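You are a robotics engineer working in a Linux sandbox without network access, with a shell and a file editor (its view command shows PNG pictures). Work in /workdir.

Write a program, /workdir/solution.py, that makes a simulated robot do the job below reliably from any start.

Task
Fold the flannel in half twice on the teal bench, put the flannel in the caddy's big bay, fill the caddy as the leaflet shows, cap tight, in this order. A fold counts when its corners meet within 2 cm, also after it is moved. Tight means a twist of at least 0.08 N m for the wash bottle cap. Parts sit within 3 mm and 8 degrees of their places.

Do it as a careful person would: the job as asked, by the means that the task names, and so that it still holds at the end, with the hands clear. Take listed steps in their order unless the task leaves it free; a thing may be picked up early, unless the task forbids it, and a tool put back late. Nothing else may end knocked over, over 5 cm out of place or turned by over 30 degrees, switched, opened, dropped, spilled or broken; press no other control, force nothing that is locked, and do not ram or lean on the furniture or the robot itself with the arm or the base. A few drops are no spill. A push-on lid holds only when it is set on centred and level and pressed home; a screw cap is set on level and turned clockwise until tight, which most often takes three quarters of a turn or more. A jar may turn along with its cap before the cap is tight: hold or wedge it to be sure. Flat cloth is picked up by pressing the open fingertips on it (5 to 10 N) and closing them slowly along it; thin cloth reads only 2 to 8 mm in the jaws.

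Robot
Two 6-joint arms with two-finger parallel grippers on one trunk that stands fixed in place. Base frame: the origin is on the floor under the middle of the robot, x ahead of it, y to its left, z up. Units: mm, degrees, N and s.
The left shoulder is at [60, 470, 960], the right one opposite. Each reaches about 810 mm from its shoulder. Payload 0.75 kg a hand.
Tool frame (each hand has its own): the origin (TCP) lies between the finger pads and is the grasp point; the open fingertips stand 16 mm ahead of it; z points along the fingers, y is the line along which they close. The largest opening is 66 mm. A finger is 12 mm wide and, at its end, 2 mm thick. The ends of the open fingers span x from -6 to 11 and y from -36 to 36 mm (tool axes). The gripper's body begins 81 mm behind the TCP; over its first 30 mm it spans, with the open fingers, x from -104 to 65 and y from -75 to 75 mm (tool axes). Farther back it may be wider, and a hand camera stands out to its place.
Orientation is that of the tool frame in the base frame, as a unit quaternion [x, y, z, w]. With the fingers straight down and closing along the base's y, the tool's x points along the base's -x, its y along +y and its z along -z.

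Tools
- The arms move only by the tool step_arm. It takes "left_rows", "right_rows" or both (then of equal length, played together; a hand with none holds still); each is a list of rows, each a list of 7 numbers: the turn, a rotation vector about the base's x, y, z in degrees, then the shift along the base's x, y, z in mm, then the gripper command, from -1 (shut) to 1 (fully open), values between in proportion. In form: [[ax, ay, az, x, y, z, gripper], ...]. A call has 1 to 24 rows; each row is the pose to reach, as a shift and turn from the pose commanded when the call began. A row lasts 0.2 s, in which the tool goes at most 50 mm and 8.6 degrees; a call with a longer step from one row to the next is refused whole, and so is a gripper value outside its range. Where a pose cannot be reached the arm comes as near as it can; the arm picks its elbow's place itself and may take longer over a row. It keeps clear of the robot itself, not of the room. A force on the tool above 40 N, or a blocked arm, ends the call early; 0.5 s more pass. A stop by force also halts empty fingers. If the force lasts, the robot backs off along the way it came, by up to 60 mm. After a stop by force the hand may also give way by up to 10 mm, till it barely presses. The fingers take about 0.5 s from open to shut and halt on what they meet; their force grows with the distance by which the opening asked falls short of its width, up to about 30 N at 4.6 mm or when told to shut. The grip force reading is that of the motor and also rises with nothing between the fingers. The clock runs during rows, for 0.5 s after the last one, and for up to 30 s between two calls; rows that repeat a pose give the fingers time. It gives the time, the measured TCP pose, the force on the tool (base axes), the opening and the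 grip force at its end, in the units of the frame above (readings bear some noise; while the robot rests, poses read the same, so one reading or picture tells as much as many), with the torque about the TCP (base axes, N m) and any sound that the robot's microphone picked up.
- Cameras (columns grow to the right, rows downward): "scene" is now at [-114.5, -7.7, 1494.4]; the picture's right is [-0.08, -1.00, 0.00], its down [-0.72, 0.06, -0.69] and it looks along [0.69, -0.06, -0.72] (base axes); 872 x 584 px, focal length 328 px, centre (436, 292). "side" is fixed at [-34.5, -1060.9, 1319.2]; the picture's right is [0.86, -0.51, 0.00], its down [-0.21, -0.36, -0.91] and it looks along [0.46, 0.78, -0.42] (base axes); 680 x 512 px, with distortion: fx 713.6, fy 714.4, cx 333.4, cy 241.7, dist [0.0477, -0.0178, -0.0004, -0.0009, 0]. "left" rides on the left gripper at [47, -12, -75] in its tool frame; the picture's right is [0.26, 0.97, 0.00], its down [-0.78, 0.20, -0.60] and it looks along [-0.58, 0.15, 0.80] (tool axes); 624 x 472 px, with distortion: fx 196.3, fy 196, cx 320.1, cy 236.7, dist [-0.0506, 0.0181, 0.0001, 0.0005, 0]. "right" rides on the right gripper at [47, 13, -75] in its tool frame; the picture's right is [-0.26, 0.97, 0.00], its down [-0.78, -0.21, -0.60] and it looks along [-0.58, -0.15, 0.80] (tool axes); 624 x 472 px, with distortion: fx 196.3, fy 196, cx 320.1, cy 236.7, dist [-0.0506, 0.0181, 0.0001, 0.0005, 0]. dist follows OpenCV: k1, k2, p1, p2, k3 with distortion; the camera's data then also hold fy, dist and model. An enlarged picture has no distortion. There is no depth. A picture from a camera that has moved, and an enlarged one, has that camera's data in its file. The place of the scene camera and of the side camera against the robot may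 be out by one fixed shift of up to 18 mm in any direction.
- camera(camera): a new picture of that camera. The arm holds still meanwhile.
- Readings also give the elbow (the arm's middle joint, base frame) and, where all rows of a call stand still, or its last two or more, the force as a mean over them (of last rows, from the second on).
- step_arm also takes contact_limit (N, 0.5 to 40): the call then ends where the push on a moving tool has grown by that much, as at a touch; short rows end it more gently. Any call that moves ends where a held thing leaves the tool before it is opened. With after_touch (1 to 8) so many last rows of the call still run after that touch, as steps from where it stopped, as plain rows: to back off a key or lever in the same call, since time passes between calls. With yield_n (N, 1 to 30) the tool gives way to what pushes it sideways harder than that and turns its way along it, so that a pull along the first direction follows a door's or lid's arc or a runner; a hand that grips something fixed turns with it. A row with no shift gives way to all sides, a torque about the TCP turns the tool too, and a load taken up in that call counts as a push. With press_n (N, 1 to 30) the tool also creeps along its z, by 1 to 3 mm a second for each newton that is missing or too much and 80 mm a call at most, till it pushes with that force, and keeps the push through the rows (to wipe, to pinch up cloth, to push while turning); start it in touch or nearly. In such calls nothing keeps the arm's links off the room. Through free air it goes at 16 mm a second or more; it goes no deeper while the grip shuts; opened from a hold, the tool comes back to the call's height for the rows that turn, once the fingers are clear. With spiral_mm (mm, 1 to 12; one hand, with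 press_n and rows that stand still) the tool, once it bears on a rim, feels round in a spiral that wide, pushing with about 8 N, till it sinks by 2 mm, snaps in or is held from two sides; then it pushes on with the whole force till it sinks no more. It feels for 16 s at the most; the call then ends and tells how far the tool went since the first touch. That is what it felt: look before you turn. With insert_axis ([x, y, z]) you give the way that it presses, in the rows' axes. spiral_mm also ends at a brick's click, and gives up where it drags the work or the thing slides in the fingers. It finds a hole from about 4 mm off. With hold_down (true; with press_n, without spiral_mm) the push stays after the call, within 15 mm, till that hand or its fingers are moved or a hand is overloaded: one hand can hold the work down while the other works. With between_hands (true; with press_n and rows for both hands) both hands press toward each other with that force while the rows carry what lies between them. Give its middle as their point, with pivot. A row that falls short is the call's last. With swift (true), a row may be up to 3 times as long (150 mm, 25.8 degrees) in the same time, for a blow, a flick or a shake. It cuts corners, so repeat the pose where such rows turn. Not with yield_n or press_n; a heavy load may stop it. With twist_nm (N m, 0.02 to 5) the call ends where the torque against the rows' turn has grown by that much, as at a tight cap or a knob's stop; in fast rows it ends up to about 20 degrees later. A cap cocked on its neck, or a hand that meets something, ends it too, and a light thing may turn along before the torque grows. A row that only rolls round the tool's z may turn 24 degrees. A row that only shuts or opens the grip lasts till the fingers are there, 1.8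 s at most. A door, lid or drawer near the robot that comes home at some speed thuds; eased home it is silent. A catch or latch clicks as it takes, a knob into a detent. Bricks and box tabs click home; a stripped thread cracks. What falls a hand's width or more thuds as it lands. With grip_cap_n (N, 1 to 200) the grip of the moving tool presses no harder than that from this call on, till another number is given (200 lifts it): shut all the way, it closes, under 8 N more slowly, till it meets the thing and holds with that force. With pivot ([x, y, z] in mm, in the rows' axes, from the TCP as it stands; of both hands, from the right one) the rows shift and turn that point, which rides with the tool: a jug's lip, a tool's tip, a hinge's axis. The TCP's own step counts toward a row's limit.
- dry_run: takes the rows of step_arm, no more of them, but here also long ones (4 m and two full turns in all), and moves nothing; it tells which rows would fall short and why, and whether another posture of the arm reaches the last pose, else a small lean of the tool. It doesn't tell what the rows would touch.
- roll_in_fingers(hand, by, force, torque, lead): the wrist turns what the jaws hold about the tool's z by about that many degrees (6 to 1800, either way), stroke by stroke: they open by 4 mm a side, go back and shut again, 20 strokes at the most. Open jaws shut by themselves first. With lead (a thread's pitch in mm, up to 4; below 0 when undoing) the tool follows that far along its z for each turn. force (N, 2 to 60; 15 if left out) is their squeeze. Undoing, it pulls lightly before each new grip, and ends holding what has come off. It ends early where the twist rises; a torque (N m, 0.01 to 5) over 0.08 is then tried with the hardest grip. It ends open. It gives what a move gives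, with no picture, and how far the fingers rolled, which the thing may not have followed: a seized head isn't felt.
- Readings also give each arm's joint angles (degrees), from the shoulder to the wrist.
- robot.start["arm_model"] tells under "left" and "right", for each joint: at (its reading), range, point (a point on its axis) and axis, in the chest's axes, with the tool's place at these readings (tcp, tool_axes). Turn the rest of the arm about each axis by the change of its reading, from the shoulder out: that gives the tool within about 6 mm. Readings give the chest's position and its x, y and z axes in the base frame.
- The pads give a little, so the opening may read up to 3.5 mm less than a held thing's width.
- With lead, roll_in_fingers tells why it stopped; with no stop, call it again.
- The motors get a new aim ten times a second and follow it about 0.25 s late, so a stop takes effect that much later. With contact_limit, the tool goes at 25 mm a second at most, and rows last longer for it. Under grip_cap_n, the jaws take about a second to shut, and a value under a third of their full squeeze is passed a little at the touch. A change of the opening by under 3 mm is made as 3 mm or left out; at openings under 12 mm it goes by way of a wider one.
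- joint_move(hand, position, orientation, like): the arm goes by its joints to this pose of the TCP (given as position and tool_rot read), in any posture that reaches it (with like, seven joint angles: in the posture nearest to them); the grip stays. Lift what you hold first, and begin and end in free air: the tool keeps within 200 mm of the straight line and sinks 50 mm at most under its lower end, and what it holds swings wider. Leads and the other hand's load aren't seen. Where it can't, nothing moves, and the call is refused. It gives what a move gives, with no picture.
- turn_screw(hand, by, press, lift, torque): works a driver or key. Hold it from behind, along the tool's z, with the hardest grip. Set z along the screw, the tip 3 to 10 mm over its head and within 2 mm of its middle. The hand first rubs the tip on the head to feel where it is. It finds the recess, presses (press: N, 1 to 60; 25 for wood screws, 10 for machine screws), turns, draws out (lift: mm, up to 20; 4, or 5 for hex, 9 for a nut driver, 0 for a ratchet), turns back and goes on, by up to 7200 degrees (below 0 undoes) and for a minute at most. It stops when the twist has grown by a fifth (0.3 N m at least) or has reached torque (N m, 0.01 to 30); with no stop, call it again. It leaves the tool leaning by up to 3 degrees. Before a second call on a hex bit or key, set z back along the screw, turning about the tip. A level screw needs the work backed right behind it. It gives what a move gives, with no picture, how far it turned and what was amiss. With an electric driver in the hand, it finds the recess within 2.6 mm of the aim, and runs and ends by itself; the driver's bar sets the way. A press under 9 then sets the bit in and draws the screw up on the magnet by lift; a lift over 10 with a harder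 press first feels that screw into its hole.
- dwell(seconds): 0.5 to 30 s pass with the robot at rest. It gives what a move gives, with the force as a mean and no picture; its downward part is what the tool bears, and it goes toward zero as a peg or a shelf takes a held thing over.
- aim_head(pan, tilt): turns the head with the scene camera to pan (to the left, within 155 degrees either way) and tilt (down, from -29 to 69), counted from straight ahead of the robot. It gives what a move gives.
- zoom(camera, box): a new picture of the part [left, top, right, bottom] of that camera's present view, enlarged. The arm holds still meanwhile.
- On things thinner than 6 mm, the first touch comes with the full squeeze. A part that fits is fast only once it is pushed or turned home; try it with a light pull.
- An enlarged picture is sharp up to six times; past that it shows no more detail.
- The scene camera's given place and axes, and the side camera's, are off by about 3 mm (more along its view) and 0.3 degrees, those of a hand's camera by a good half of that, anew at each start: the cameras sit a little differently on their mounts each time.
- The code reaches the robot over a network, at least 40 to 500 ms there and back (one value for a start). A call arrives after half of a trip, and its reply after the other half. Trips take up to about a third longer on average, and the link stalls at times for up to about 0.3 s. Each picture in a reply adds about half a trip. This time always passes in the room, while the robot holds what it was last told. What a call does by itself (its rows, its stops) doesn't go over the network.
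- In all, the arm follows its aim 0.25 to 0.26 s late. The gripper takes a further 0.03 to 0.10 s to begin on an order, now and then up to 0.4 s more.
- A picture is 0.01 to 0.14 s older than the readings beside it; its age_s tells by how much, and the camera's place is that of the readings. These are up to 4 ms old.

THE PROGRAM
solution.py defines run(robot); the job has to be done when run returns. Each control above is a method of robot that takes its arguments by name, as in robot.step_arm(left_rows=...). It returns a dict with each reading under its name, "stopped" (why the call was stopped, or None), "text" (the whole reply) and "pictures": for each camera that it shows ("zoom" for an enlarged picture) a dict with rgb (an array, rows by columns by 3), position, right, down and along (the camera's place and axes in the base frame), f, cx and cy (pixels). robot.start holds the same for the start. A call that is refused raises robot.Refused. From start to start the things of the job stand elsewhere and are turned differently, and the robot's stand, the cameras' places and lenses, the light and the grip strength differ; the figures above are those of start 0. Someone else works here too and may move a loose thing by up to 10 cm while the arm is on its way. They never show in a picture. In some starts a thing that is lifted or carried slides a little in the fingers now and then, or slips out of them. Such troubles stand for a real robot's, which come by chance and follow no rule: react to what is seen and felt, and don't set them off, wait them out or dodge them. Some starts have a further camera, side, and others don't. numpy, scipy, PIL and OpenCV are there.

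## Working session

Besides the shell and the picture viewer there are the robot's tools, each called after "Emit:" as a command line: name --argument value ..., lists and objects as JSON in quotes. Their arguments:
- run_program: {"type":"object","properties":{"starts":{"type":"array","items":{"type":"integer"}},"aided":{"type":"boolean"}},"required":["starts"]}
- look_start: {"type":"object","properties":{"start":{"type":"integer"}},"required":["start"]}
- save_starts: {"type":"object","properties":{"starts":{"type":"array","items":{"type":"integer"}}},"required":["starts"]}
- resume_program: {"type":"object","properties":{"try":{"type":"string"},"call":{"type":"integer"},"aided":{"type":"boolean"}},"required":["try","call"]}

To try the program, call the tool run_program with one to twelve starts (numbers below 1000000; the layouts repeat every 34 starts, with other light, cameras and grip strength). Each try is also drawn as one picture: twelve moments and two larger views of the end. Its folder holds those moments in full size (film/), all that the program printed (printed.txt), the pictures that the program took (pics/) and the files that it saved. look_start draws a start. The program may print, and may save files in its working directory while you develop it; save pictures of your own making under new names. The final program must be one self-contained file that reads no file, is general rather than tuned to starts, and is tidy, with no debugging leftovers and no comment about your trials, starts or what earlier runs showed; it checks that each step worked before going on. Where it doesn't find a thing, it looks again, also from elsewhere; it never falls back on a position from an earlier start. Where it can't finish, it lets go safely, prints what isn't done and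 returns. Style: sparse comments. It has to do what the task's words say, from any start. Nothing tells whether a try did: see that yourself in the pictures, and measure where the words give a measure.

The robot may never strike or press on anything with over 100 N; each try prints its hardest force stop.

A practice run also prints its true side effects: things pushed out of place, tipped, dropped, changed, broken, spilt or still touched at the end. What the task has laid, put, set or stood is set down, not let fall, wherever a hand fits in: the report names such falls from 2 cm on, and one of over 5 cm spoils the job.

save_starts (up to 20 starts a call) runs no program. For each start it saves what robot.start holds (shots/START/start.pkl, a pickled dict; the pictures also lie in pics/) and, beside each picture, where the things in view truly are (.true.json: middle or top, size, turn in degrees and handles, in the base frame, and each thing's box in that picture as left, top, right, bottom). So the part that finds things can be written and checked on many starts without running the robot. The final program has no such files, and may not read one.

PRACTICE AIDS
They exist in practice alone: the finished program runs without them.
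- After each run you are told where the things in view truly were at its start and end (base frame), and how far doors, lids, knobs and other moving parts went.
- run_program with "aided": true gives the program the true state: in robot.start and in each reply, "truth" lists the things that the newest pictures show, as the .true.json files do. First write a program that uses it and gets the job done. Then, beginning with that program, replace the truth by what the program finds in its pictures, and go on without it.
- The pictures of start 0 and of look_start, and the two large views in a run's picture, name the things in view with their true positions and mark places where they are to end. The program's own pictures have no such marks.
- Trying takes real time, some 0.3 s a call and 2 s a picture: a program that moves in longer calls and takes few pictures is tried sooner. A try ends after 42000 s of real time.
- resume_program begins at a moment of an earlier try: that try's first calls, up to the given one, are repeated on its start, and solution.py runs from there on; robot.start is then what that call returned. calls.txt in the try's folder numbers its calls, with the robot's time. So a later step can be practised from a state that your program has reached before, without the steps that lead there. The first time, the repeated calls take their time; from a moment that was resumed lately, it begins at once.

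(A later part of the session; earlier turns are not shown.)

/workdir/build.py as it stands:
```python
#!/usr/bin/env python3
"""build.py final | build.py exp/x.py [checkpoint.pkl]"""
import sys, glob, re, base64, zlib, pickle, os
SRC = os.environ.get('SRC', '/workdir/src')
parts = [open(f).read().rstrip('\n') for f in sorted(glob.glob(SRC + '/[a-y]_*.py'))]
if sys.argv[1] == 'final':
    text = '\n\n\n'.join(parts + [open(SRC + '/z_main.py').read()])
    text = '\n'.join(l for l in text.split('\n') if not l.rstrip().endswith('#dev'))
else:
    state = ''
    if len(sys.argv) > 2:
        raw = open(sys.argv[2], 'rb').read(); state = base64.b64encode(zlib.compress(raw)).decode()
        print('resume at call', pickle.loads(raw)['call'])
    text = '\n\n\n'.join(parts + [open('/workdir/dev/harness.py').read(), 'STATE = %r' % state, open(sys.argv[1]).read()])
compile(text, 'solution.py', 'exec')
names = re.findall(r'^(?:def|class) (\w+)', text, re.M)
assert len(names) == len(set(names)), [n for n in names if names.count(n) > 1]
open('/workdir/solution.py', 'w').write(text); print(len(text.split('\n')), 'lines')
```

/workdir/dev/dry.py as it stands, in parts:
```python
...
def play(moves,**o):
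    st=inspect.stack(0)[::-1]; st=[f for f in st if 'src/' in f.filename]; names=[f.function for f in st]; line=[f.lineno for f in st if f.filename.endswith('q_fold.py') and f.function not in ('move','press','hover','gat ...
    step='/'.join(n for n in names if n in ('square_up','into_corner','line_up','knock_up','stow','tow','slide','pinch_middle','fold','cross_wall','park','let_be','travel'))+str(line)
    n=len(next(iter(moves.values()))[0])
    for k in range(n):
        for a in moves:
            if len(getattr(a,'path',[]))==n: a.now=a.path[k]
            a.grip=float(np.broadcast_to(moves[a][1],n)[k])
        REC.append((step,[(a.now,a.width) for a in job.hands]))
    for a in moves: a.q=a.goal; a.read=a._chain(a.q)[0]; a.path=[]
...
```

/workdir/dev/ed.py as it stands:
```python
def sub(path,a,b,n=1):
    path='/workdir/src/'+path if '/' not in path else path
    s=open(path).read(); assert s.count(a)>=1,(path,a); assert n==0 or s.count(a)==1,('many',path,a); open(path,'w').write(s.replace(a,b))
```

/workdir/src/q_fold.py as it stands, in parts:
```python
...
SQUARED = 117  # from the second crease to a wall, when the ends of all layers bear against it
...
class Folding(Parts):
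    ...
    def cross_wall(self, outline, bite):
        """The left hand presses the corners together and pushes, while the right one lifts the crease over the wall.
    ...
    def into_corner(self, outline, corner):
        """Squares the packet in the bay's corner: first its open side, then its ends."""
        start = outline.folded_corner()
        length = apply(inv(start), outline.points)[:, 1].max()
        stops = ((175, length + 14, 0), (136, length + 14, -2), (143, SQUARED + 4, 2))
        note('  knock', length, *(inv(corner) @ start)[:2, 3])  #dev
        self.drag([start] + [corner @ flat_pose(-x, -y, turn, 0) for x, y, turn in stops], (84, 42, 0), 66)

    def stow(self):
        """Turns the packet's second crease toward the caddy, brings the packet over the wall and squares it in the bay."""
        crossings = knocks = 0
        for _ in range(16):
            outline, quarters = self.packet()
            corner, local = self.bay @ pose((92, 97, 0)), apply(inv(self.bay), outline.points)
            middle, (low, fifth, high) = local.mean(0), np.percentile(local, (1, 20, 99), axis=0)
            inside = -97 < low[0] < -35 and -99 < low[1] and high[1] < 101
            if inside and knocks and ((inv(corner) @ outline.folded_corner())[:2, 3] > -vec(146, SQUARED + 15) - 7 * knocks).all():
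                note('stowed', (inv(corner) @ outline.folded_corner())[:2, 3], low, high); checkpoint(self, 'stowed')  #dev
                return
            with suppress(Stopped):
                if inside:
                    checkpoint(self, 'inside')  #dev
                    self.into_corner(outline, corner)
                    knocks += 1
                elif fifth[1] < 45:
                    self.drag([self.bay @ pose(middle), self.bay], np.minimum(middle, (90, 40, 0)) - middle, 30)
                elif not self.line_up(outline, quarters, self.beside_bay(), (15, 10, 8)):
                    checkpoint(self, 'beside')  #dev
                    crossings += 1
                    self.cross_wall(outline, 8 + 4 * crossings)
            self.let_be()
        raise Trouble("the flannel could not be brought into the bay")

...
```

```bash
cd /workdir/dev && cat > /tmp/e.py <<'E'
from ed import sub
sub('q_fold.py', "stops = ((175, length + 14, 0), (136, length + 14, -2), (143, SQUARED + 4, 2))",
 "stops = ((175, length + 14, 0), (132, length + 14, -2), (155, length + 14, 0), (150, SQUARED + 5, 2), (139, SQUARED + 5, 0))")
sub('q_fold.py', "self.cross_wall(outline, 8 + 4 * crossings)", "self.cross_wall(outline, 11 + 4 * crossings)")
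E
python3 - < /tmp/e.py; cd ..
./build.py exp/all.py && cat exp/all.py src/y_job.py
```

```text
2269 lines
def experiment(job):
    job.do(job.steps()[job.caddy is not None:])
    cloth_note(job, job.scene(widened(job.bay[None, :3, 3], 240)), 'packet')
# ---------------------------------------------------------------- the job

class Job(Folding):
    def steps(self):
        return [("make out the bench", self.get_ready), ("fold the flannel twice", self.fold_twice),
                ("put it in the big bay", self.stow), ("fill the caddy", self.fill), ("screw the cap on tight", self.cap_bottle)]

    def attempt(self, step):
        """Runs a step. Returns what kept it from working, if anything did."""
        try:
            step()
        except (Trouble, self.robot.Refused, ValueError, np.linalg.LinAlgError) as trouble:
            note('TROUBLE', traceback.format_exc())  #dev
            return trouble
        return None

    def do(self, steps):
        for k, (_, step) in enumerate(steps):
            for _ in range(3):
                trouble = self.attempt(step)
                if not trouble:
                    break
                self.stand_back()
            else:
                print(f"Not done: {'; '.join(name for name, _ in steps[k:])} ({trouble})")
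                return
        self.stand_back()

    def stand_back(self):
        for step in (self.unload, self.let_be, self.park_both):
            self.attempt(step)
```

Emit:
run_program --starts '[0,4,7,8,9,12,14,27]' --aided true

```text
start 0: the program ran to its end; ended at 2231 s after 1103 calls; force stops 0; side effects: none; picture: runs/162_start0/film.png
truly, at the start (base frame, mm): flannel middle [431.0, 273.0, 741.0], its own corners [[231.0, 368.0, 741.0], [333.0, 84.0, 741.0], [621.0, 180.0, 741.0], [519.0, 465.0, 743.0]], 100% lying open; teal bench top [570.0, 80.0, 740.0], turned -90.0 degrees; caddy's big bay top [501.0, -70.0, 748.0], turned -90.0 degrees; velvet record brush middle [349.0, -418.0, 758.0], turned -81.0 degrees; record wash bottle middle [443.0, -451.0, 780.0], turned 168.0 degrees; record weight middle [442.0, -272.0, 758.0], turned -60.0 degrees; spindle adapter middle [570.0, -318.0, 749.0], turned 134.0 degrees; spindle adapter middle [652.0, -247.0, 749.0], turned -53.0 degrees; stylus brush middle [673.0, -386.0, 760.0], turned -169.0 degrees; wash bottle cap middle [291.0, -245.0, 749.0], turned -62.0 degrees; record care caddy middle [435.0, -70.0, 761.0], turned -90.0 degrees
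truly, at the end (base frame, mm): flannel middle [427.0, 139.0, 757.0], its own corners [[482.0, 207.0, 751.0], [473.0, 215.0, 758.0], [434.0, 205.0, 750.0], [405.0, 192.0, 749.0]], 26% lying open; teal bench top [570.0, 80.0, 740.0], turned -90.0 degrees; caddy's big bay top [432.0, 101.0, 748.0], turned -67.0 degrees; velvet record brush middle [349.0, -418.0, 758.0], turned -81.0 degrees; record wash bottle middle [443.0, -451.0, 780.0], turned 168.0 degrees; record weight middle [442.0, -272.0, 758.0], turned -60.0 degrees; spindle adapter middle [570.0, -318.0, 749.0], turned 134.0 degrees; spindle adapter middle [652.0, -247.0, 749.0], turned -53.0 degrees; stylus brush middle [673.0, -386.0, 760.0], turned -169.0 degrees; wash bottle cap middle [291.0, -245.0, 749.0], turned -62.0 degrees; brush stand middle [545.0, -235.0, 749.0], turned 180.0 degrees
Not done: put it in the big bay; fill the caddy; screw the cap on tight (the flannel could not be brought into the bay)

start 4: the program ran to its end; ended at 903 s after 442 calls; force stops 0; side effects: none; picture: runs/162_start4/film.png
truly, at the start (base frame, mm): flannel middle [519.0, 258.0, 741.0], its own corners [[383.0, 433.0, 741.0], [345.0, 134.0, 741.0], [646.0, 89.0, 741.0], [684.0, 389.0, 743.0]], 100% lying open; teal bench top [620.0, 80.0, 740.0], turned -90.0 degrees; caddy's big bay top [551.0, -70.0, 748.0], turned -90.0 degrees; velvet record brush middle [380.0, -375.0, 758.0], turned -107.0 degrees; record wash bottle middle [440.0, -266.0, 780.0], turned 75.0 degrees; record weight middle [704.0, -278.0, 758.0], turned 93.0 degrees; spindle adapter middle [324.0, -231.0, 749.0], turned -134.0 degrees; spindle adapter middle [578.0, -318.0, 749.0], turned -81.0 degrees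; stylus brush middle [517.0, -269.0, 760.0], turned 115.0 degrees; wash bottle cap middle [482.0, -336.0, 749.0], turned 50.0 degrees; record care caddy middle [485.0, -70.0, 761.0], turned -90.0 degrees; brush stand middle [595.0, -235.0, 749.0], turned 180.0 degrees
truly, at the end (base frame, mm): flannel middle [568.0, -37.0, 754.0], its own corners [[635.0, 24.0, 749.0], [635.0, 26.0, 753.0], [634.0, 24.0, 751.0], [627.0, 24.0, 749.0]], 24% lying open; teal bench top [620.0, 80.0, 740.0], turned -90.0 degrees; caddy's big bay top [551.0, -71.0, 748.0], turned -90.0 degrees; velvet record brush middle [355.0, -36.0, 772.0], turned -90.0 degrees; record wash bottle middle [358.0, -136.0, 794.0], turned 180.0 degrees; record weight middle [417.0, -11.0, 772.0], turned 122.0 degrees; spindle adapter middle [417.0, -75.0, 763.0], turned -133.0 degrees; spindle adapter middle [417.0, -75.0, 781.0], turned -52.0 degrees; stylus brush middle [422.0, -135.0, 774.0], turned 130.0 degrees; wash bottle cap middle [358.0, -136.0, 829.0], turned 80.0 degrees

start 7: the program ran to its end; ended at 628 s after 335 calls; force stops 0; side effects: none; picture: runs/162_start7/film.png
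truly, at the start (base frame, mm): flannel middle [402.0, 266.0, 741.0], its own corners [[246.0, 423.0, 741.0], [245.0, 121.0, 741.0], [549.0, 115.0, 741.0], [549.0, 417.0, 743.0]], 100% lying open; teal bench top [520.0, 80.0, 740.0], turned -90.0 degrees; caddy's big bay top [451.0, -70.0, 748.0], turned -90.0 degrees; velvet record brush middle [242.0, -269.0, 758.0], turned -115.0 degrees; record wash bottle middle [383.0, -223.0, 780.0], turned -107.0 degrees; record weight middle [517.0, -308.0, 758.0], turned -141.0 degrees; spindle adapter middle [575.0, -392.0, 749.0], turned -51.0 degrees; spindle adapter middle [320.0, -273.0, 749.0], turned -163.0 degrees; stylus brush middle [401.0, -404.0, 760.0], turned 43.0 degrees; wash bottle cap middle [670.0, -215.0, 749.0], turned -3.0 degrees; brush stand middle [495.0, -235.0, 749.0], turned 180.0 degrees; record care caddy middle [385.0, -70.0, 761.0], turned -90.0 degrees
truly, at the end (base frame, mm): flannel middle [469.0, -36.0, 756.0], its own corners [[536.0, 26.0, 749.0], [535.0, 35.0, 768.0], [535.0, 26.0, 751.0], [527.0, 26.0, 749.0]], 24% lying open; teal bench top [520.0, 80.0, 740.0], turned -90.0 degrees; caddy's big bay top [451.0, -70.0, 748.0], turned -90.0 degrees; velvet record brush middle [242.0, -269.0, 758.0], turned -115.0 degrees; record wash bottle middle [383.0, -223.0, 780.0], turned -107.0 degrees; record weight middle [317.0, -10.0, 772.0], turned -98.0 degrees; spindle adapter middle [317.0, -75.0, 763.0], turned -6.0 degrees; spindle adapter middle [317.0, -75.0, 781.0], turned -134.0 degrees; stylus brush middle [402.0, -294.0, 753.0], turned -70.0 degrees; wash bottle cap middle [670.0, -215.0, 749.0], turned -3.0 degrees; brush stand middle [495.0, -235.0, 749.0], turned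 180.0 degrees
Not done: fill the caddy; screw the cap on tight (there is no way to take the stylus brush)

start 8: the program ran to its end; ended at 832 s after 421 calls; force stops 0; side effects: none; picture: runs/162_start8/film.png
truly, at the start (base frame, mm): flannel middle [473.0, 139.0, 741.0], its own corners [[279.0, 246.0, 741.0], [364.0, -44.0, 741.0], [657.0, 36.0, 741.0], [572.0, 326.0, 743.0]], 100% lying open; teal bench top [620.0, -20.0, 740.0], turned -90.0 degrees; caddy's big bay top [551.0, -170.0, 748.0], turned -90.0 degrees; velvet record brush middle [380.0, -457.0, 758.0], turned 79.0 degrees; record wash bottle middle [300.0, -397.0, 780.0], turned 140.0 degrees; record weight middle [536.0, -434.0, 758.0], turned -77.0 degrees; spindle adapter middle [678.0, -541.0, 749.0], turned 123.0 degrees; spindle adapter middle [672.0, -350.0, 749.0], turned 26.0 degrees; stylus brush middle [502.0, -345.0, 760.0], turned 83.0 degrees; wash bottle cap middle [505.0, -545.0, 749.0], turned -125.0 degrees; brush stand middle [595.0, -335.0, 749.0], turned -180.0 degrees; record care caddy middle [485.0, -170.0, 761.0], turned -90.0 degrees
truly, at the end (base frame, mm): flannel middle [570.0, -144.0, 752.0], its own corners [[641.0, -84.0, 749.0], [633.0, -74.0, 753.0], [634.0, -74.0, 751.0], [638.0, -75.0, 749.0]], 26% lying open; teal bench top [620.0, -20.0, 740.0], turned -90.0 degrees; caddy's big bay top [552.0, -170.0, 748.0], turned -90.0 degrees; velvet record brush middle [356.0, -133.0, 772.0], turned -90.0 degrees; record wash bottle middle [359.0, -234.0, 794.0], turned 90.0 degrees; record weight middle [418.0, -110.0, 772.0], turned -32.0 degrees; spindle adapter middle [418.0, -174.0, 781.0], turned 167.0 degrees; spindle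 adapter middle [417.0, -174.0, 763.0], turned 56.0 degrees; stylus brush middle [424.0, -233.0, 774.0], turned 98.0 degrees; wash bottle cap middle [359.0, -234.0, 829.0], turned -64.0 degrees; brush stand middle [595.0, -335.0, 749.0], turned -180.0 degrees; record care caddy middle [485.0, -170.0, 761.0], turned -90.0 degrees

start 9: the program ran to its end; ended at 888 s after 415 calls; force stops 0; side effects: none; picture: runs/162_start9/film.png
truly, at the start (base frame, mm): flannel middle [475.0, 216.0, 741.0], its own corners [[327.0, 381.0, 741.0], [310.0, 80.0, 741.0], [613.0, 57.0, 741.0], [630.0, 358.0, 743.0]], 100% lying open; teal bench top [570.0, 30.0, 740.0], turned -90.0 degrees; caddy's big bay top [501.0, -120.0, 748.0], turned -90.0 degrees; velvet record brush middle [295.0, -314.0, 758.0], turned -89.0 degrees; record wash bottle middle [475.0, -273.0, 780.0], turned -32.0 degrees; record weight middle [428.0, -413.0, 758.0], turned -83.0 degrees; spindle adapter middle [529.0, -392.0, 749.0], turned 111.0 degrees; spindle adapter middle [599.0, -304.0, 749.0], turned 91.0 degrees; stylus brush middle [384.0, -315.0, 760.0], turned -133.0 degrees; wash bottle cap middle [245.0, -268.0, 749.0], turned -85.0 degrees; brush stand middle [545.0, -285.0, 749.0], turned 180.0 degrees; record care caddy middle [435.0, -120.0, 761.0], turned -90.0 degrees
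truly, at the end (base frame, mm): flannel middle [519.0, -85.0, 755.0], its own corners [[587.0, -24.0, 749.0], [595.0, -18.0, 766.0], [590.0, -24.0, 751.0], [575.0, -25.0, 750.0]], 25% lying open; teal bench top [570.0, 30.0, 740.0], turned -90.0 degrees; caddy's big bay top [502.0, -120.0, 748.0], turned -90.0 degrees; velvet record brush middle [305.0, -84.0, 772.0], turned -90.0 degrees; record wash bottle middle [308.0, -184.0, 794.0], turned -2.0 degrees; record weight middle [367.0, -60.0, 772.0], turned -39.0 degrees; spindle adapter middle [367.0, -124.0, 763.0], turned 142.0 degrees; spindle adapter middle [367.0, -125.0, 781.0], turned 136.0 degrees; stylus brush middle [373.0, -183.0, 774.0], turned -118.0 degrees; wash bottle cap middle [308.0, -184.0, 829.0], turned -42.0 degrees; brush stand middle [545.0, -285.0, 749.0], turned 180.0 degrees; record care caddy middle [435.0, -120.0, 761.0], turned -90.0 degrees

start 12: the program ran to its end; ended at 911 s after 450 calls; force stops 0; side effects: none; picture: runs/162_start12/film.png
truly, at the start (base frame, mm): flannel middle [404.0, 316.0, 741.0], its own corners [[228.0, 450.0, 741.0], [269.0, 151.0, 741.0], [571.0, 186.0, 741.0], [529.0, 486.0, 743.0]], 100% lying open; teal bench top [570.0, 130.0, 740.0], turned -90.0 degrees; caddy's big bay top [501.0, -20.0, 748.0], turned -90.0 degrees; velvet record brush middle [287.0, -282.0, 758.0], turned 177.0 degrees; record wash bottle middle [432.0, -247.0, 780.0], turned 91.0 degrees; record weight middle [525.0, -363.0, 758.0], turned 155.0 degrees; spindle adapter middle [508.0, -288.0, 749.0], turned 152.0 degrees; spindle adapter middle [608.0, -189.0, 749.0], turned 125.0 degrees; stylus brush middle [255.0, -187.0, 760.0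], turned 74.0 degrees; wash bottle cap middle [344.0, -208.0, 749.0], turned 55.0 degrees; record care caddy middle [435.0, -20.0, 761.0], turned -90.0 degrees; brush stand middle [545.0, -185.0, 749.0], turned 180.0 degrees
truly, at the end (base frame, mm): flannel middle [512.0, 24.0, 757.0], its own corners [[588.0, 73.0, 749.0], [574.0, 75.0, 752.0], [573.0, 75.0, 749.0], [578.0, 73.0, 749.0]], 23% lying open; teal bench top [570.0, 130.0, 740.0], turned -90.0 degrees; caddy's big bay top [501.0, -21.0, 748.0], turned -90.0 degrees; velvet record brush middle [306.0, 16.0, 772.0], turned -90.0 degrees; record wash bottle middle [308.0, -84.0, 794.0], turned 179.0 degrees; record weight middle [367.0, 40.0, 772.0], turned -161.0 degrees; spindle adapter middle [367.0, -24.0, 763.0], turned -165.0 degrees; spindle adapter middle [367.0, -25.0, 781.0], turned 145.0 degrees; stylus brush middle [373.0, -84.0, 774.0], turned 59.0 degrees; wash bottle cap middle [308.0, -84.0, 829.0], turned 68.0 degrees

start 14: the program ran to its end; ended at 1106 s after 480 calls; force stops 0; side effects: none; picture: runs/162_start14/film.png
truly, at the start (base frame, mm): flannel middle [460.0, 183.0, 741.0], its own corners [[253.0, 264.0, 741.0], [375.0, -12.0, 741.0], [655.0, 105.0, 744.0], [534.0, 381.0, 743.0]], 100% lying open; teal bench top [570.0, -20.0, 740.0], turned -90.0 degrees; caddy's big bay top [501.0, -170.0, 748.0], turned -90.0 degrees; velvet record brush middle [311.0, -475.0, 758.0], turned -177.0 degrees; record wash bottle middle [419.0, -541.0, 780.0], turned 42.0 degrees; record weight middle [484.0, -365.0, 758.0], turned -95.0 degrees; spindle adapter middle [546.0, -468.0, 749.0], turned 155.0 degrees; spindle adapter middle [284.0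, -338.0, 749.0], turned -162.0 degrees; stylus brush middle [744.0, -343.0, 760.0], turned -31.0 degrees; wash bottle cap middle [661.0, -367.0, 749.0], turned 115.0 degrees; record care caddy middle [435.0, -170.0, 761.0], turned -90.0 degrees; brush stand middle [545.0, -335.0, 749.0], turned -180.0 degrees
truly, at the end (base frame, mm): flannel middle [515.0, -143.0, 754.0], its own corners [[587.0, -74.0, 749.0], [567.0, -74.0, 759.0], [565.0, -74.0, 751.0], [570.0, -74.0, 749.0]], 25% lying open; teal bench top [570.0, -20.0, 740.0], turned -90.0 degrees; caddy's big bay top [502.0, -170.0, 748.0], turned -90.0 degrees; velvet record brush middle [305.0, -133.0, 772.0], turned -90.0 degrees; record wash bottle middle [308.0, -234.0, 794.0], turned 88.0 degrees; record weight middle [367.0, -109.0, 772.0], turned -65.0 degrees; spindle adapter middle [367.0, -174.0, 781.0], turned -160.0 degrees; spindle adapter middle [367.0, -174.0, 763.0], turned -147.0 degrees; stylus brush middle [373.0, -234.0, 774.0], turned 29.0 degrees; wash bottle cap middle [308.0, -234.0, 829.0], turned 143.0 degrees; brush stand middle [545.0, -335.0, 749.0], turned -180.0 degrees; record care caddy middle [435.0, -170.0, 761.0], turned -90.0 degrees

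start 27: the program ran to its end; ended at 754 s after 412 calls; force stops 0; side effects: none; picture: runs/162_start27/film.png
truly, at the start (base frame, mm): flannel middle [488.0, 252.0, 741.0], its own corners [[309.0, 382.0, 741.0], [356.0, 84.0, 741.0], [657.0, 126.0, 741.0], [610.0, 424.0, 743.0]], 100% lying open; teal bench top [620.0, 30.0, 740.0], turned -90.0 degrees; caddy's big bay top [551.0, -120.0, 748.0], turned -90.0 degrees; velvet record brush middle [384.0, -271.0, 758.0], turned -175.0 degrees; record wash bottle middle [451.0, -457.0, 780.0], turned -30.0 degrees; record weight middle [529.0, -315.0, 758.0], turned 73.0 degrees; spindle adapter middle [420.0, -376.0, 749.0], turned -77.0 degrees; spindle adapter middle [613.0, -378.0, 749.0], turned 67.0 degrees; stylus brush middle [509.0, -414.0, 760.0], turned -134.0 degrees; wash bottle cap middle [321.0, -330.0, 749.0], turned -169.0 degrees; record care caddy middle [485.0, -120.0, 761.0], turned -90.0 degrees; brush stand middle [595.0, -285.0, 749.0], turned 180.0 degrees
truly, at the end (base frame, mm): flannel middle [565.0, -87.0, 757.0], its own corners [[635.0, -26.0, 749.0], [631.0, -23.0, 767.0], [626.0, -25.0, 750.0], [612.0, -25.0, 749.0]], 24% lying open; teal bench top [620.0, 30.0, 740.0], turned -90.0 degrees; caddy's big bay top [552.0, -120.0, 748.0], turned -90.0 degrees; velvet record brush middle [356.0, -83.0, 772.0], turned -91.0 degrees; record wash bottle middle [451.0, -457.0, 780.0], turned -30.0 degrees; record weight middle [418.0, -59.0, 772.0], turned 89.0 degrees; spindle adapter middle [418.0, -123.0, 763.0], turned -1.0 degrees; spindle adapter middle [418.0, -123.0, 781.0], turned 96.0 degrees; stylus brush middle [423.0, -184.0, 774.0],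 turned -90.0 degrees; wash bottle cap middle [321.0, -330.0, 749.0], turned -169.0 degrees; brush stand middle [595.0, -285.0, 749.0], turned 180.0 degrees
Not done: fill the caddy; screw the cap on tight (the velvet brush was not found)
```

```bash
cd /workdir
cd dev && python3 pk.py 162
```

```text
162_start0 fAB12DC2max303 fAB11DC3max304 fAB98DC30max102  STOPPED stop
  114 q3 y4 172x172 -16,97 28,31 21,2 t35 m102 s 
  134 q2 y-2 182x167 -18,98 23,30 24,7 t28 m100 s  K(182,-73,-186)
  154 q2 y15 177x151 -15,78 -2,0 -2,1 t41 m81 s 
  171 q2 y6 172x161 -18,85 3,8 -8,-7 t31 m93 s  K(182,-74,-164)
  192 q2 y10 192x132 -17,63 -2,-7 -14,-10 t36 m73 s  squared -145
  193 q2 y10 188x134 -17,63 -2,-7 -14,-10 t36 m73 s 
  214 q1 y4 169x167 -14,87 15,14 -13,-2 t26 m89 s 
  233 q0 y-2 180x160 -20,91 15,23 -11,3 t24 m94 s 
  251 q0 y-5 183x161 -20,94 17,23 -10,2 t21 m96 s  X
  277 q0 y26 155x176 32,90 28,13 -5,4 t46 m96 s 
  300 q0 y26 169x162 28,92 21,16 1,7 t50 m96 s 
  321 q0 y28 155x164 30,93 32,3 -3,0 t54 m98 s 
  341 q0 y-2 191x145 -23,96 53,7 10,-7 t55 m117 s 
  361 q0 y1 181x156 -11,98 87,27 36,2 t51 m122 s 
  381 q0 y4 172x171 -4,100 131,27 63,0 t49 m154 s 
  401 q0 y2 172x193 -7,100 152,33 80,0 t52 m173 s 
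  420 q0 y1 173x198 -10,101 160,35 90,2 t51 m182 s  X
  439 q0 y1 173x198 -10,101 158,34 90,1 t51 m181 s  X
  458 q0 y1 173x196 -9,101 159,33 90,1 t51 m181 s  X
  477 q0 y1 173x196 -10,101 157,33 89,1 t51 m180 s  X
  496 q0 y1 173x197 -9,101 159,34 90,1 t51 m181 s  X TROUBLE Trac
  515 q0 y1 173x197 -9,101 159,32 90,0 t51 m181 s  X
  534 q0 y1 173x196 -10,101 158,34 90,1 t51 m181 s  X
  553 q0 y0 173x196 -10,101 157,33 89,0 t51 m181 s  X
  572 q0 y1 173x196 -9,101 158,33 91,0 t51 m180 s  X
  591 q0 y1 173x196 -8,101 158,32 91,0 t51 m180 s  X
  610 q0 y1 173x197 -9,101 158,32 90,0 t51 m180 s  X
  629 q0 y1 173x197 -9,101 159,34 91,1 t51 m181 s  X
  648 q0 y1 173x196 -10,101 157,34 91,1 t51 m180 s  X
  667 q0 y1 173x196 -10,101 157,34 91,1 t51 m180 s  X
  686 q0 y1 173x197 -9,101 158,34 91,1 t51 m180 s  X
  705 q0 y0 173x197 -10,101 157,33 90,0 t51 m181 s  X
  724 q0 y0 173x197 -10,101 157,33 90,0 t51 m181 s 
  746 q0 y8 172x198 -4,101 163,31 97,0 t50 m181 s  X
  765 q0 y8 172x197 -4,102 163,32 96,2 t51 m181 s  X
  784 q0 y8 172x197 -4,102 162,31 96,1 t50 m180 s  X
  803 q0 y8 172x197 -4,102 162,33 96,1 t50 m180 s  X TROUBLE Trac
  822 q0 y8 172x197 -4,102 162,31 96,1 t51 m180 s  X
  841 q0 y8 172x197 -4,102 162,31 96,1 t51 m180 s  X
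  860 q0 y8 172x197 -4,102 162,30 96,1 t51 m180 s  STOPPED righ STOPPED the 
  877 q0 y8 172x198 -5,102 162,30 96,0 t51 m182 s 
  897 q0 y13 172x194 5,101 163,37 100,6 t50 m170 s  X
  916 q0 y12 172x194 4,101 162,38 99,6 t47 m170 s  STOPPED righ STOPPED the 
  939 q0 y5 172x192 -9,100 155,64 97,22 t47 m167 s 
  957 q0 y26 162x211 26,98 187,47 127,14 t47 m193 s 
  977 q0 y32 163x202 35,95 180,33 120,9 t45 m183 s  STOPPED righ STOPPED the 
  1001 q0 y27 163x195 27,98 167,41 106,17 t44 m172 s 
  1021 q0 y20 170x193 32,99 166,46 105,24 t41 m172 s  X
  1047 q0 y17 175x198 83,89 101,63 27,23 t48 m122 s 
  1056 q0 y16 176x199 86,82 100,59 33,16 t48 m119 s  K(199,-169,-197)
  1066 q0 y11 170x154 20,78 22,48 19,8 t50 m80 s 
  1078 q0 y15 173x180 58,89 61,59 22,20 t44 m106 s  K(178,-181,-173)
  1090 q0 y20 168x156 20,80 20,48 13,9 t43 m82 s  K(155,-158,-148) TROUBLE Trac
  1103 q0 y20 168x156 12,77 15,46 11,6 t44 m78 s 
162_start12 fAB12DC5max303 fAB12DC6max306 fAB16DC7max28 
  118 q3 y9 157x161 7,14 22,18 17,13 t37 m28 s 
  136 q2 y-2 170x155 7,15 21,21 20,17 t26 m30 s  K(171,-44,-183)
  158 q2 y5 172x132 0,6 1,4 1,3 t27 m6 s  squared -139
  159 q2 y5 172x132 0,6 1,4 1,3 t27 m6 s 
  176 q1 y5 145x158 2,9 18,12 20,11 t22 m23 s 
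  194 q0 y-1 158x150 5,11 21,15 24,15 t23 m28 s 
  212 q0 y-2 158x153 6,11 22,15 25,15 t23 m30 s  X
  240 q0 y-3 154x163 8,10 29,15 23,13 t29 m33 s  K(166,-151,-184)
  250 q1 y2 168x127 -10,1 -16,3 -14,3 t45 m16 s  K(127,-154,-126)
  259 q1 y3 170x127 -10,1 -15,3 -14,3 t46 m15 s  stowed [-146 STOPPED stop STOPPED stop STOPPED stop
  450 q1 y3 170x127 -10,1 -15,3 -14,3 t46 m15 s 
162_start14 fAB11DC3max304 fAB12DC2max304 fAB20DC7max28 
  123 q3 y4 158x161 12,15 18,22 16,15 t25 m28 s 
  141 q2 y-0 171x151 13,15 18,22 15,16 t22 m28 s  K(168,-50,-176)
  161 q2 y11 172x143 6,4 7,10 6,6 t33 m12 s  K(173,-58,-154)
  180 q2 y12 184x119 1,6 2,6 1,0 t36 m7 s  squared -142
  181 q2 y12 184x119 1,6 2,6 1,0 t36 m7 s 
  201 q2 y31 175x143 8,7 11,3 10,-3 t32 m11 s 
  218 q1 y-6 156x147 10,6 14,9 13,6 t23 m17 s 
  237 q0 y1 161x146 18,20 22,24 21,20 t19 m33 s 
  256 q0 y-3 158x145 19,20 23,23 22,19 t18 m33 s  X
  283 q0 y10 157x154 13,21 13,26 4,23 t37 m30 s  K(136,-151,-155)
  292 q0 y10 155x149 3,19 4,25 4,23 t31 m26 s  K(132,-140,-144)
  302 q0 y8 157x148 3,17 3,22 3,21 t32 m23 s  stowed [-134 STOPPED stop STOPPED stop
  480 q0 y8 157x148 3,17 3,22 3,20 t32 m22 s 
162_start27 fAB13DC2max304 fAB13DC2max303 fAB20DC4max29 
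  110 q3 y5 169x146 4,20 12,-6 8,-9 t40 m29 s 
  127 q2 y-1 159x151 2,20 13,-5 10,-5 t40 m27 s  K(153,-14,-178)
  146 q2 y10 162x146 4,21 -1,-7 -1,-8 t38 m29 s  squared -139
  147 q2 y10 162x146 4,21 -1,-7 -1,-8 t38 m29 s 
  165 q1 y14 147x146 9,22 -3,-3 6,-5 t29 m28 s 
  184 q0 y-4 148x154 7,26 13,4 14,5 t34 m27 s 
  202 q0 y-4 148x155 7,25 13,3 14,5 t26 m26 s  X
  229 q0 y6 170x146 0,24 5,9 -8,5 t41 m24 s 
  238 q0 y8 156x155 2,24 4,11 -11,6 t41 m24 s  K(154,-158,-168)
  248 q0 y4 173x133 4,23 3,10 4,4 t39 m26 s  stowed [-146 STOPPED stop STOPPED the  TROUBLE Trac TROUBLE Trac TROUBLE Trac
  412 q0 y4 173x133 3,23 2,9 3,4 t39 m26 s 
162_start4 fAB13DC2max302 fAB12DC3max304 fAB10DC7max14 
  113 q3 y4 162x147 7,8 13,4 11,-2 t24 m14 s 
  130 q2 y0 160x154 6,8 13,5 8,1 t21 m14 s  K(159,-13,-183)
  151 q2 y7 171x136 2,3 3,0 3,2 t27 m4 s  squared -138
  152 q2 y6 170x136 2,3 3,0 3,2 t27 m4 s 
  169 q1 y5 156x146 16,6 17,0 17,0 t20 m17 s 
  188 q0 y-1 162x144 15,8 17,3 17,4 t19 m18 s 
  205 q0 y-7 149x155 14,8 17,3 17,4 t18 m17 s  X
  231 q0 y-7 153x153 14,9 12,1 10,0 t28 m17 s  K(144,-170,-161)
  240 q0 y0 168x134 1,9 1,1 2,1 t33 m9 s  stowed [-150 STOPPED stop STOPPED stop STOPPED stop
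  442 q0 y0 168x134 0,8 0,1 2,0 t33 m9 s 
162_start7 fAB12DC3max304 fAB13DC3max305 fAB6DC5max14 
  112 q3 y4 167x147 4,5 14,-4 11,-8 t34 m14 s 
  131 q2 y-1 156x155 4,5 15,-3 13,-6 t34 m15 s  K(154,-88,-177)
  151 q2 y8 169x136 0,3 0,-4 2,-3 t27 m7 s  squared -146
  152 q2 y8 170x136 0,3 0,-4 2,-3 t27 m7 s 
  169 q1 y7 151x146 4,7 14,-1 13,-3 t26 m14 s 
  187 q0 y1 149x156 3,7 13,-2 13,-1 t30 m13 s 
  204 q0 y-5 150x156 4,6 14,-2 14,-1 t24 m14 s  X
  231 q0 y-16 161x162 6,7 10,2 -1,-5 t40 m20 s  K(155,-176,-132)
  242 q0 y2 164x148 0,9 0,1 9,1 t35 m22 s  stowed [-148 STOPPED righ STOPPED righ TROUBLE Trac TROUBLE Trac TROUBLE Trac
  335 q0 y2 164x148 0,9 0,1 9,1 t35 m22 s 
162_start8 fAB15DC2max303 fAB14DC2max303 fAB23DC5max31 
  114 q3 y3 158x163 16,17 22,22 22,17 t25 m31 s 
  131 q2 y2 178x152 17,16 23,21 20,17 t23 m31 s  K(171,-9,-181)
  153 q2 y5 174x138 2,1 5,7 6,7 t24 m9 s  squared -139
  154 q2 y5 174x138 2,1 5,7 6,8 t24 m9 s 
  171 q1 y1 152x162 19,13 20,17 22,16 t22 m28 s 
  188 q0 y6 162x145 22,14 23,18 24,17 t15 m30 s 
  208 q0 y-5 158x142 21,13 23,17 24,17 t17 m29 s  X
  235 q0 y-5 153x152 19,13 19,17 18,17 t29 m25 s  K(143,-159,-159)
  245 q0 y-2 155x146 9,3 10,7 10,8 t29 m13 s  stowed [-146 STOPPED stop STOPPED stop
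  421 q0 y-2 155x146 9,3 10,7 10,8 t29 m13 s 
162_start9 fAB12DC2max304 fAB14DC4max305 fAB11DC9max26  STOPPED stop
  114 q3 y-1 163x161 3,11 11,-8 6,-15 t30 m26 s 
  134 q2 y-2 167x150 2,11 10,-7 6,-14 t29 m25 s  K(165,-52,-177)
  155 q2 y6 166x137 1,8 -1,-8 -1,-11 t24 m19 s  squared -140
  156 q2 y6 166x137 1,8 -1,-8 -1,-11 t24 m19 s 
  173 q1 y4 156x152 3,11 13,-3 10,-7 t21 m19 s 
  192 q0 y-2 160x151 3,11 12,-3 10,-5 t23 m17 s 
  213 q0 y-7 161x151 3,10 12,-3 11,-6 t20 m18 s  X
  240 q0 y1 162x157 2,12 10,-3 -5,-9 t31 m22 s  K(156,-172,-160)
  249 q0 y3 170x138 0,12 0,-3 6,-7 t41 m26 s  stowed [-146 STOPPED stop STOPPED stop
  415 q0 y3 170x138 0,12 0,-3 6,-8 t41 m27 s 
```

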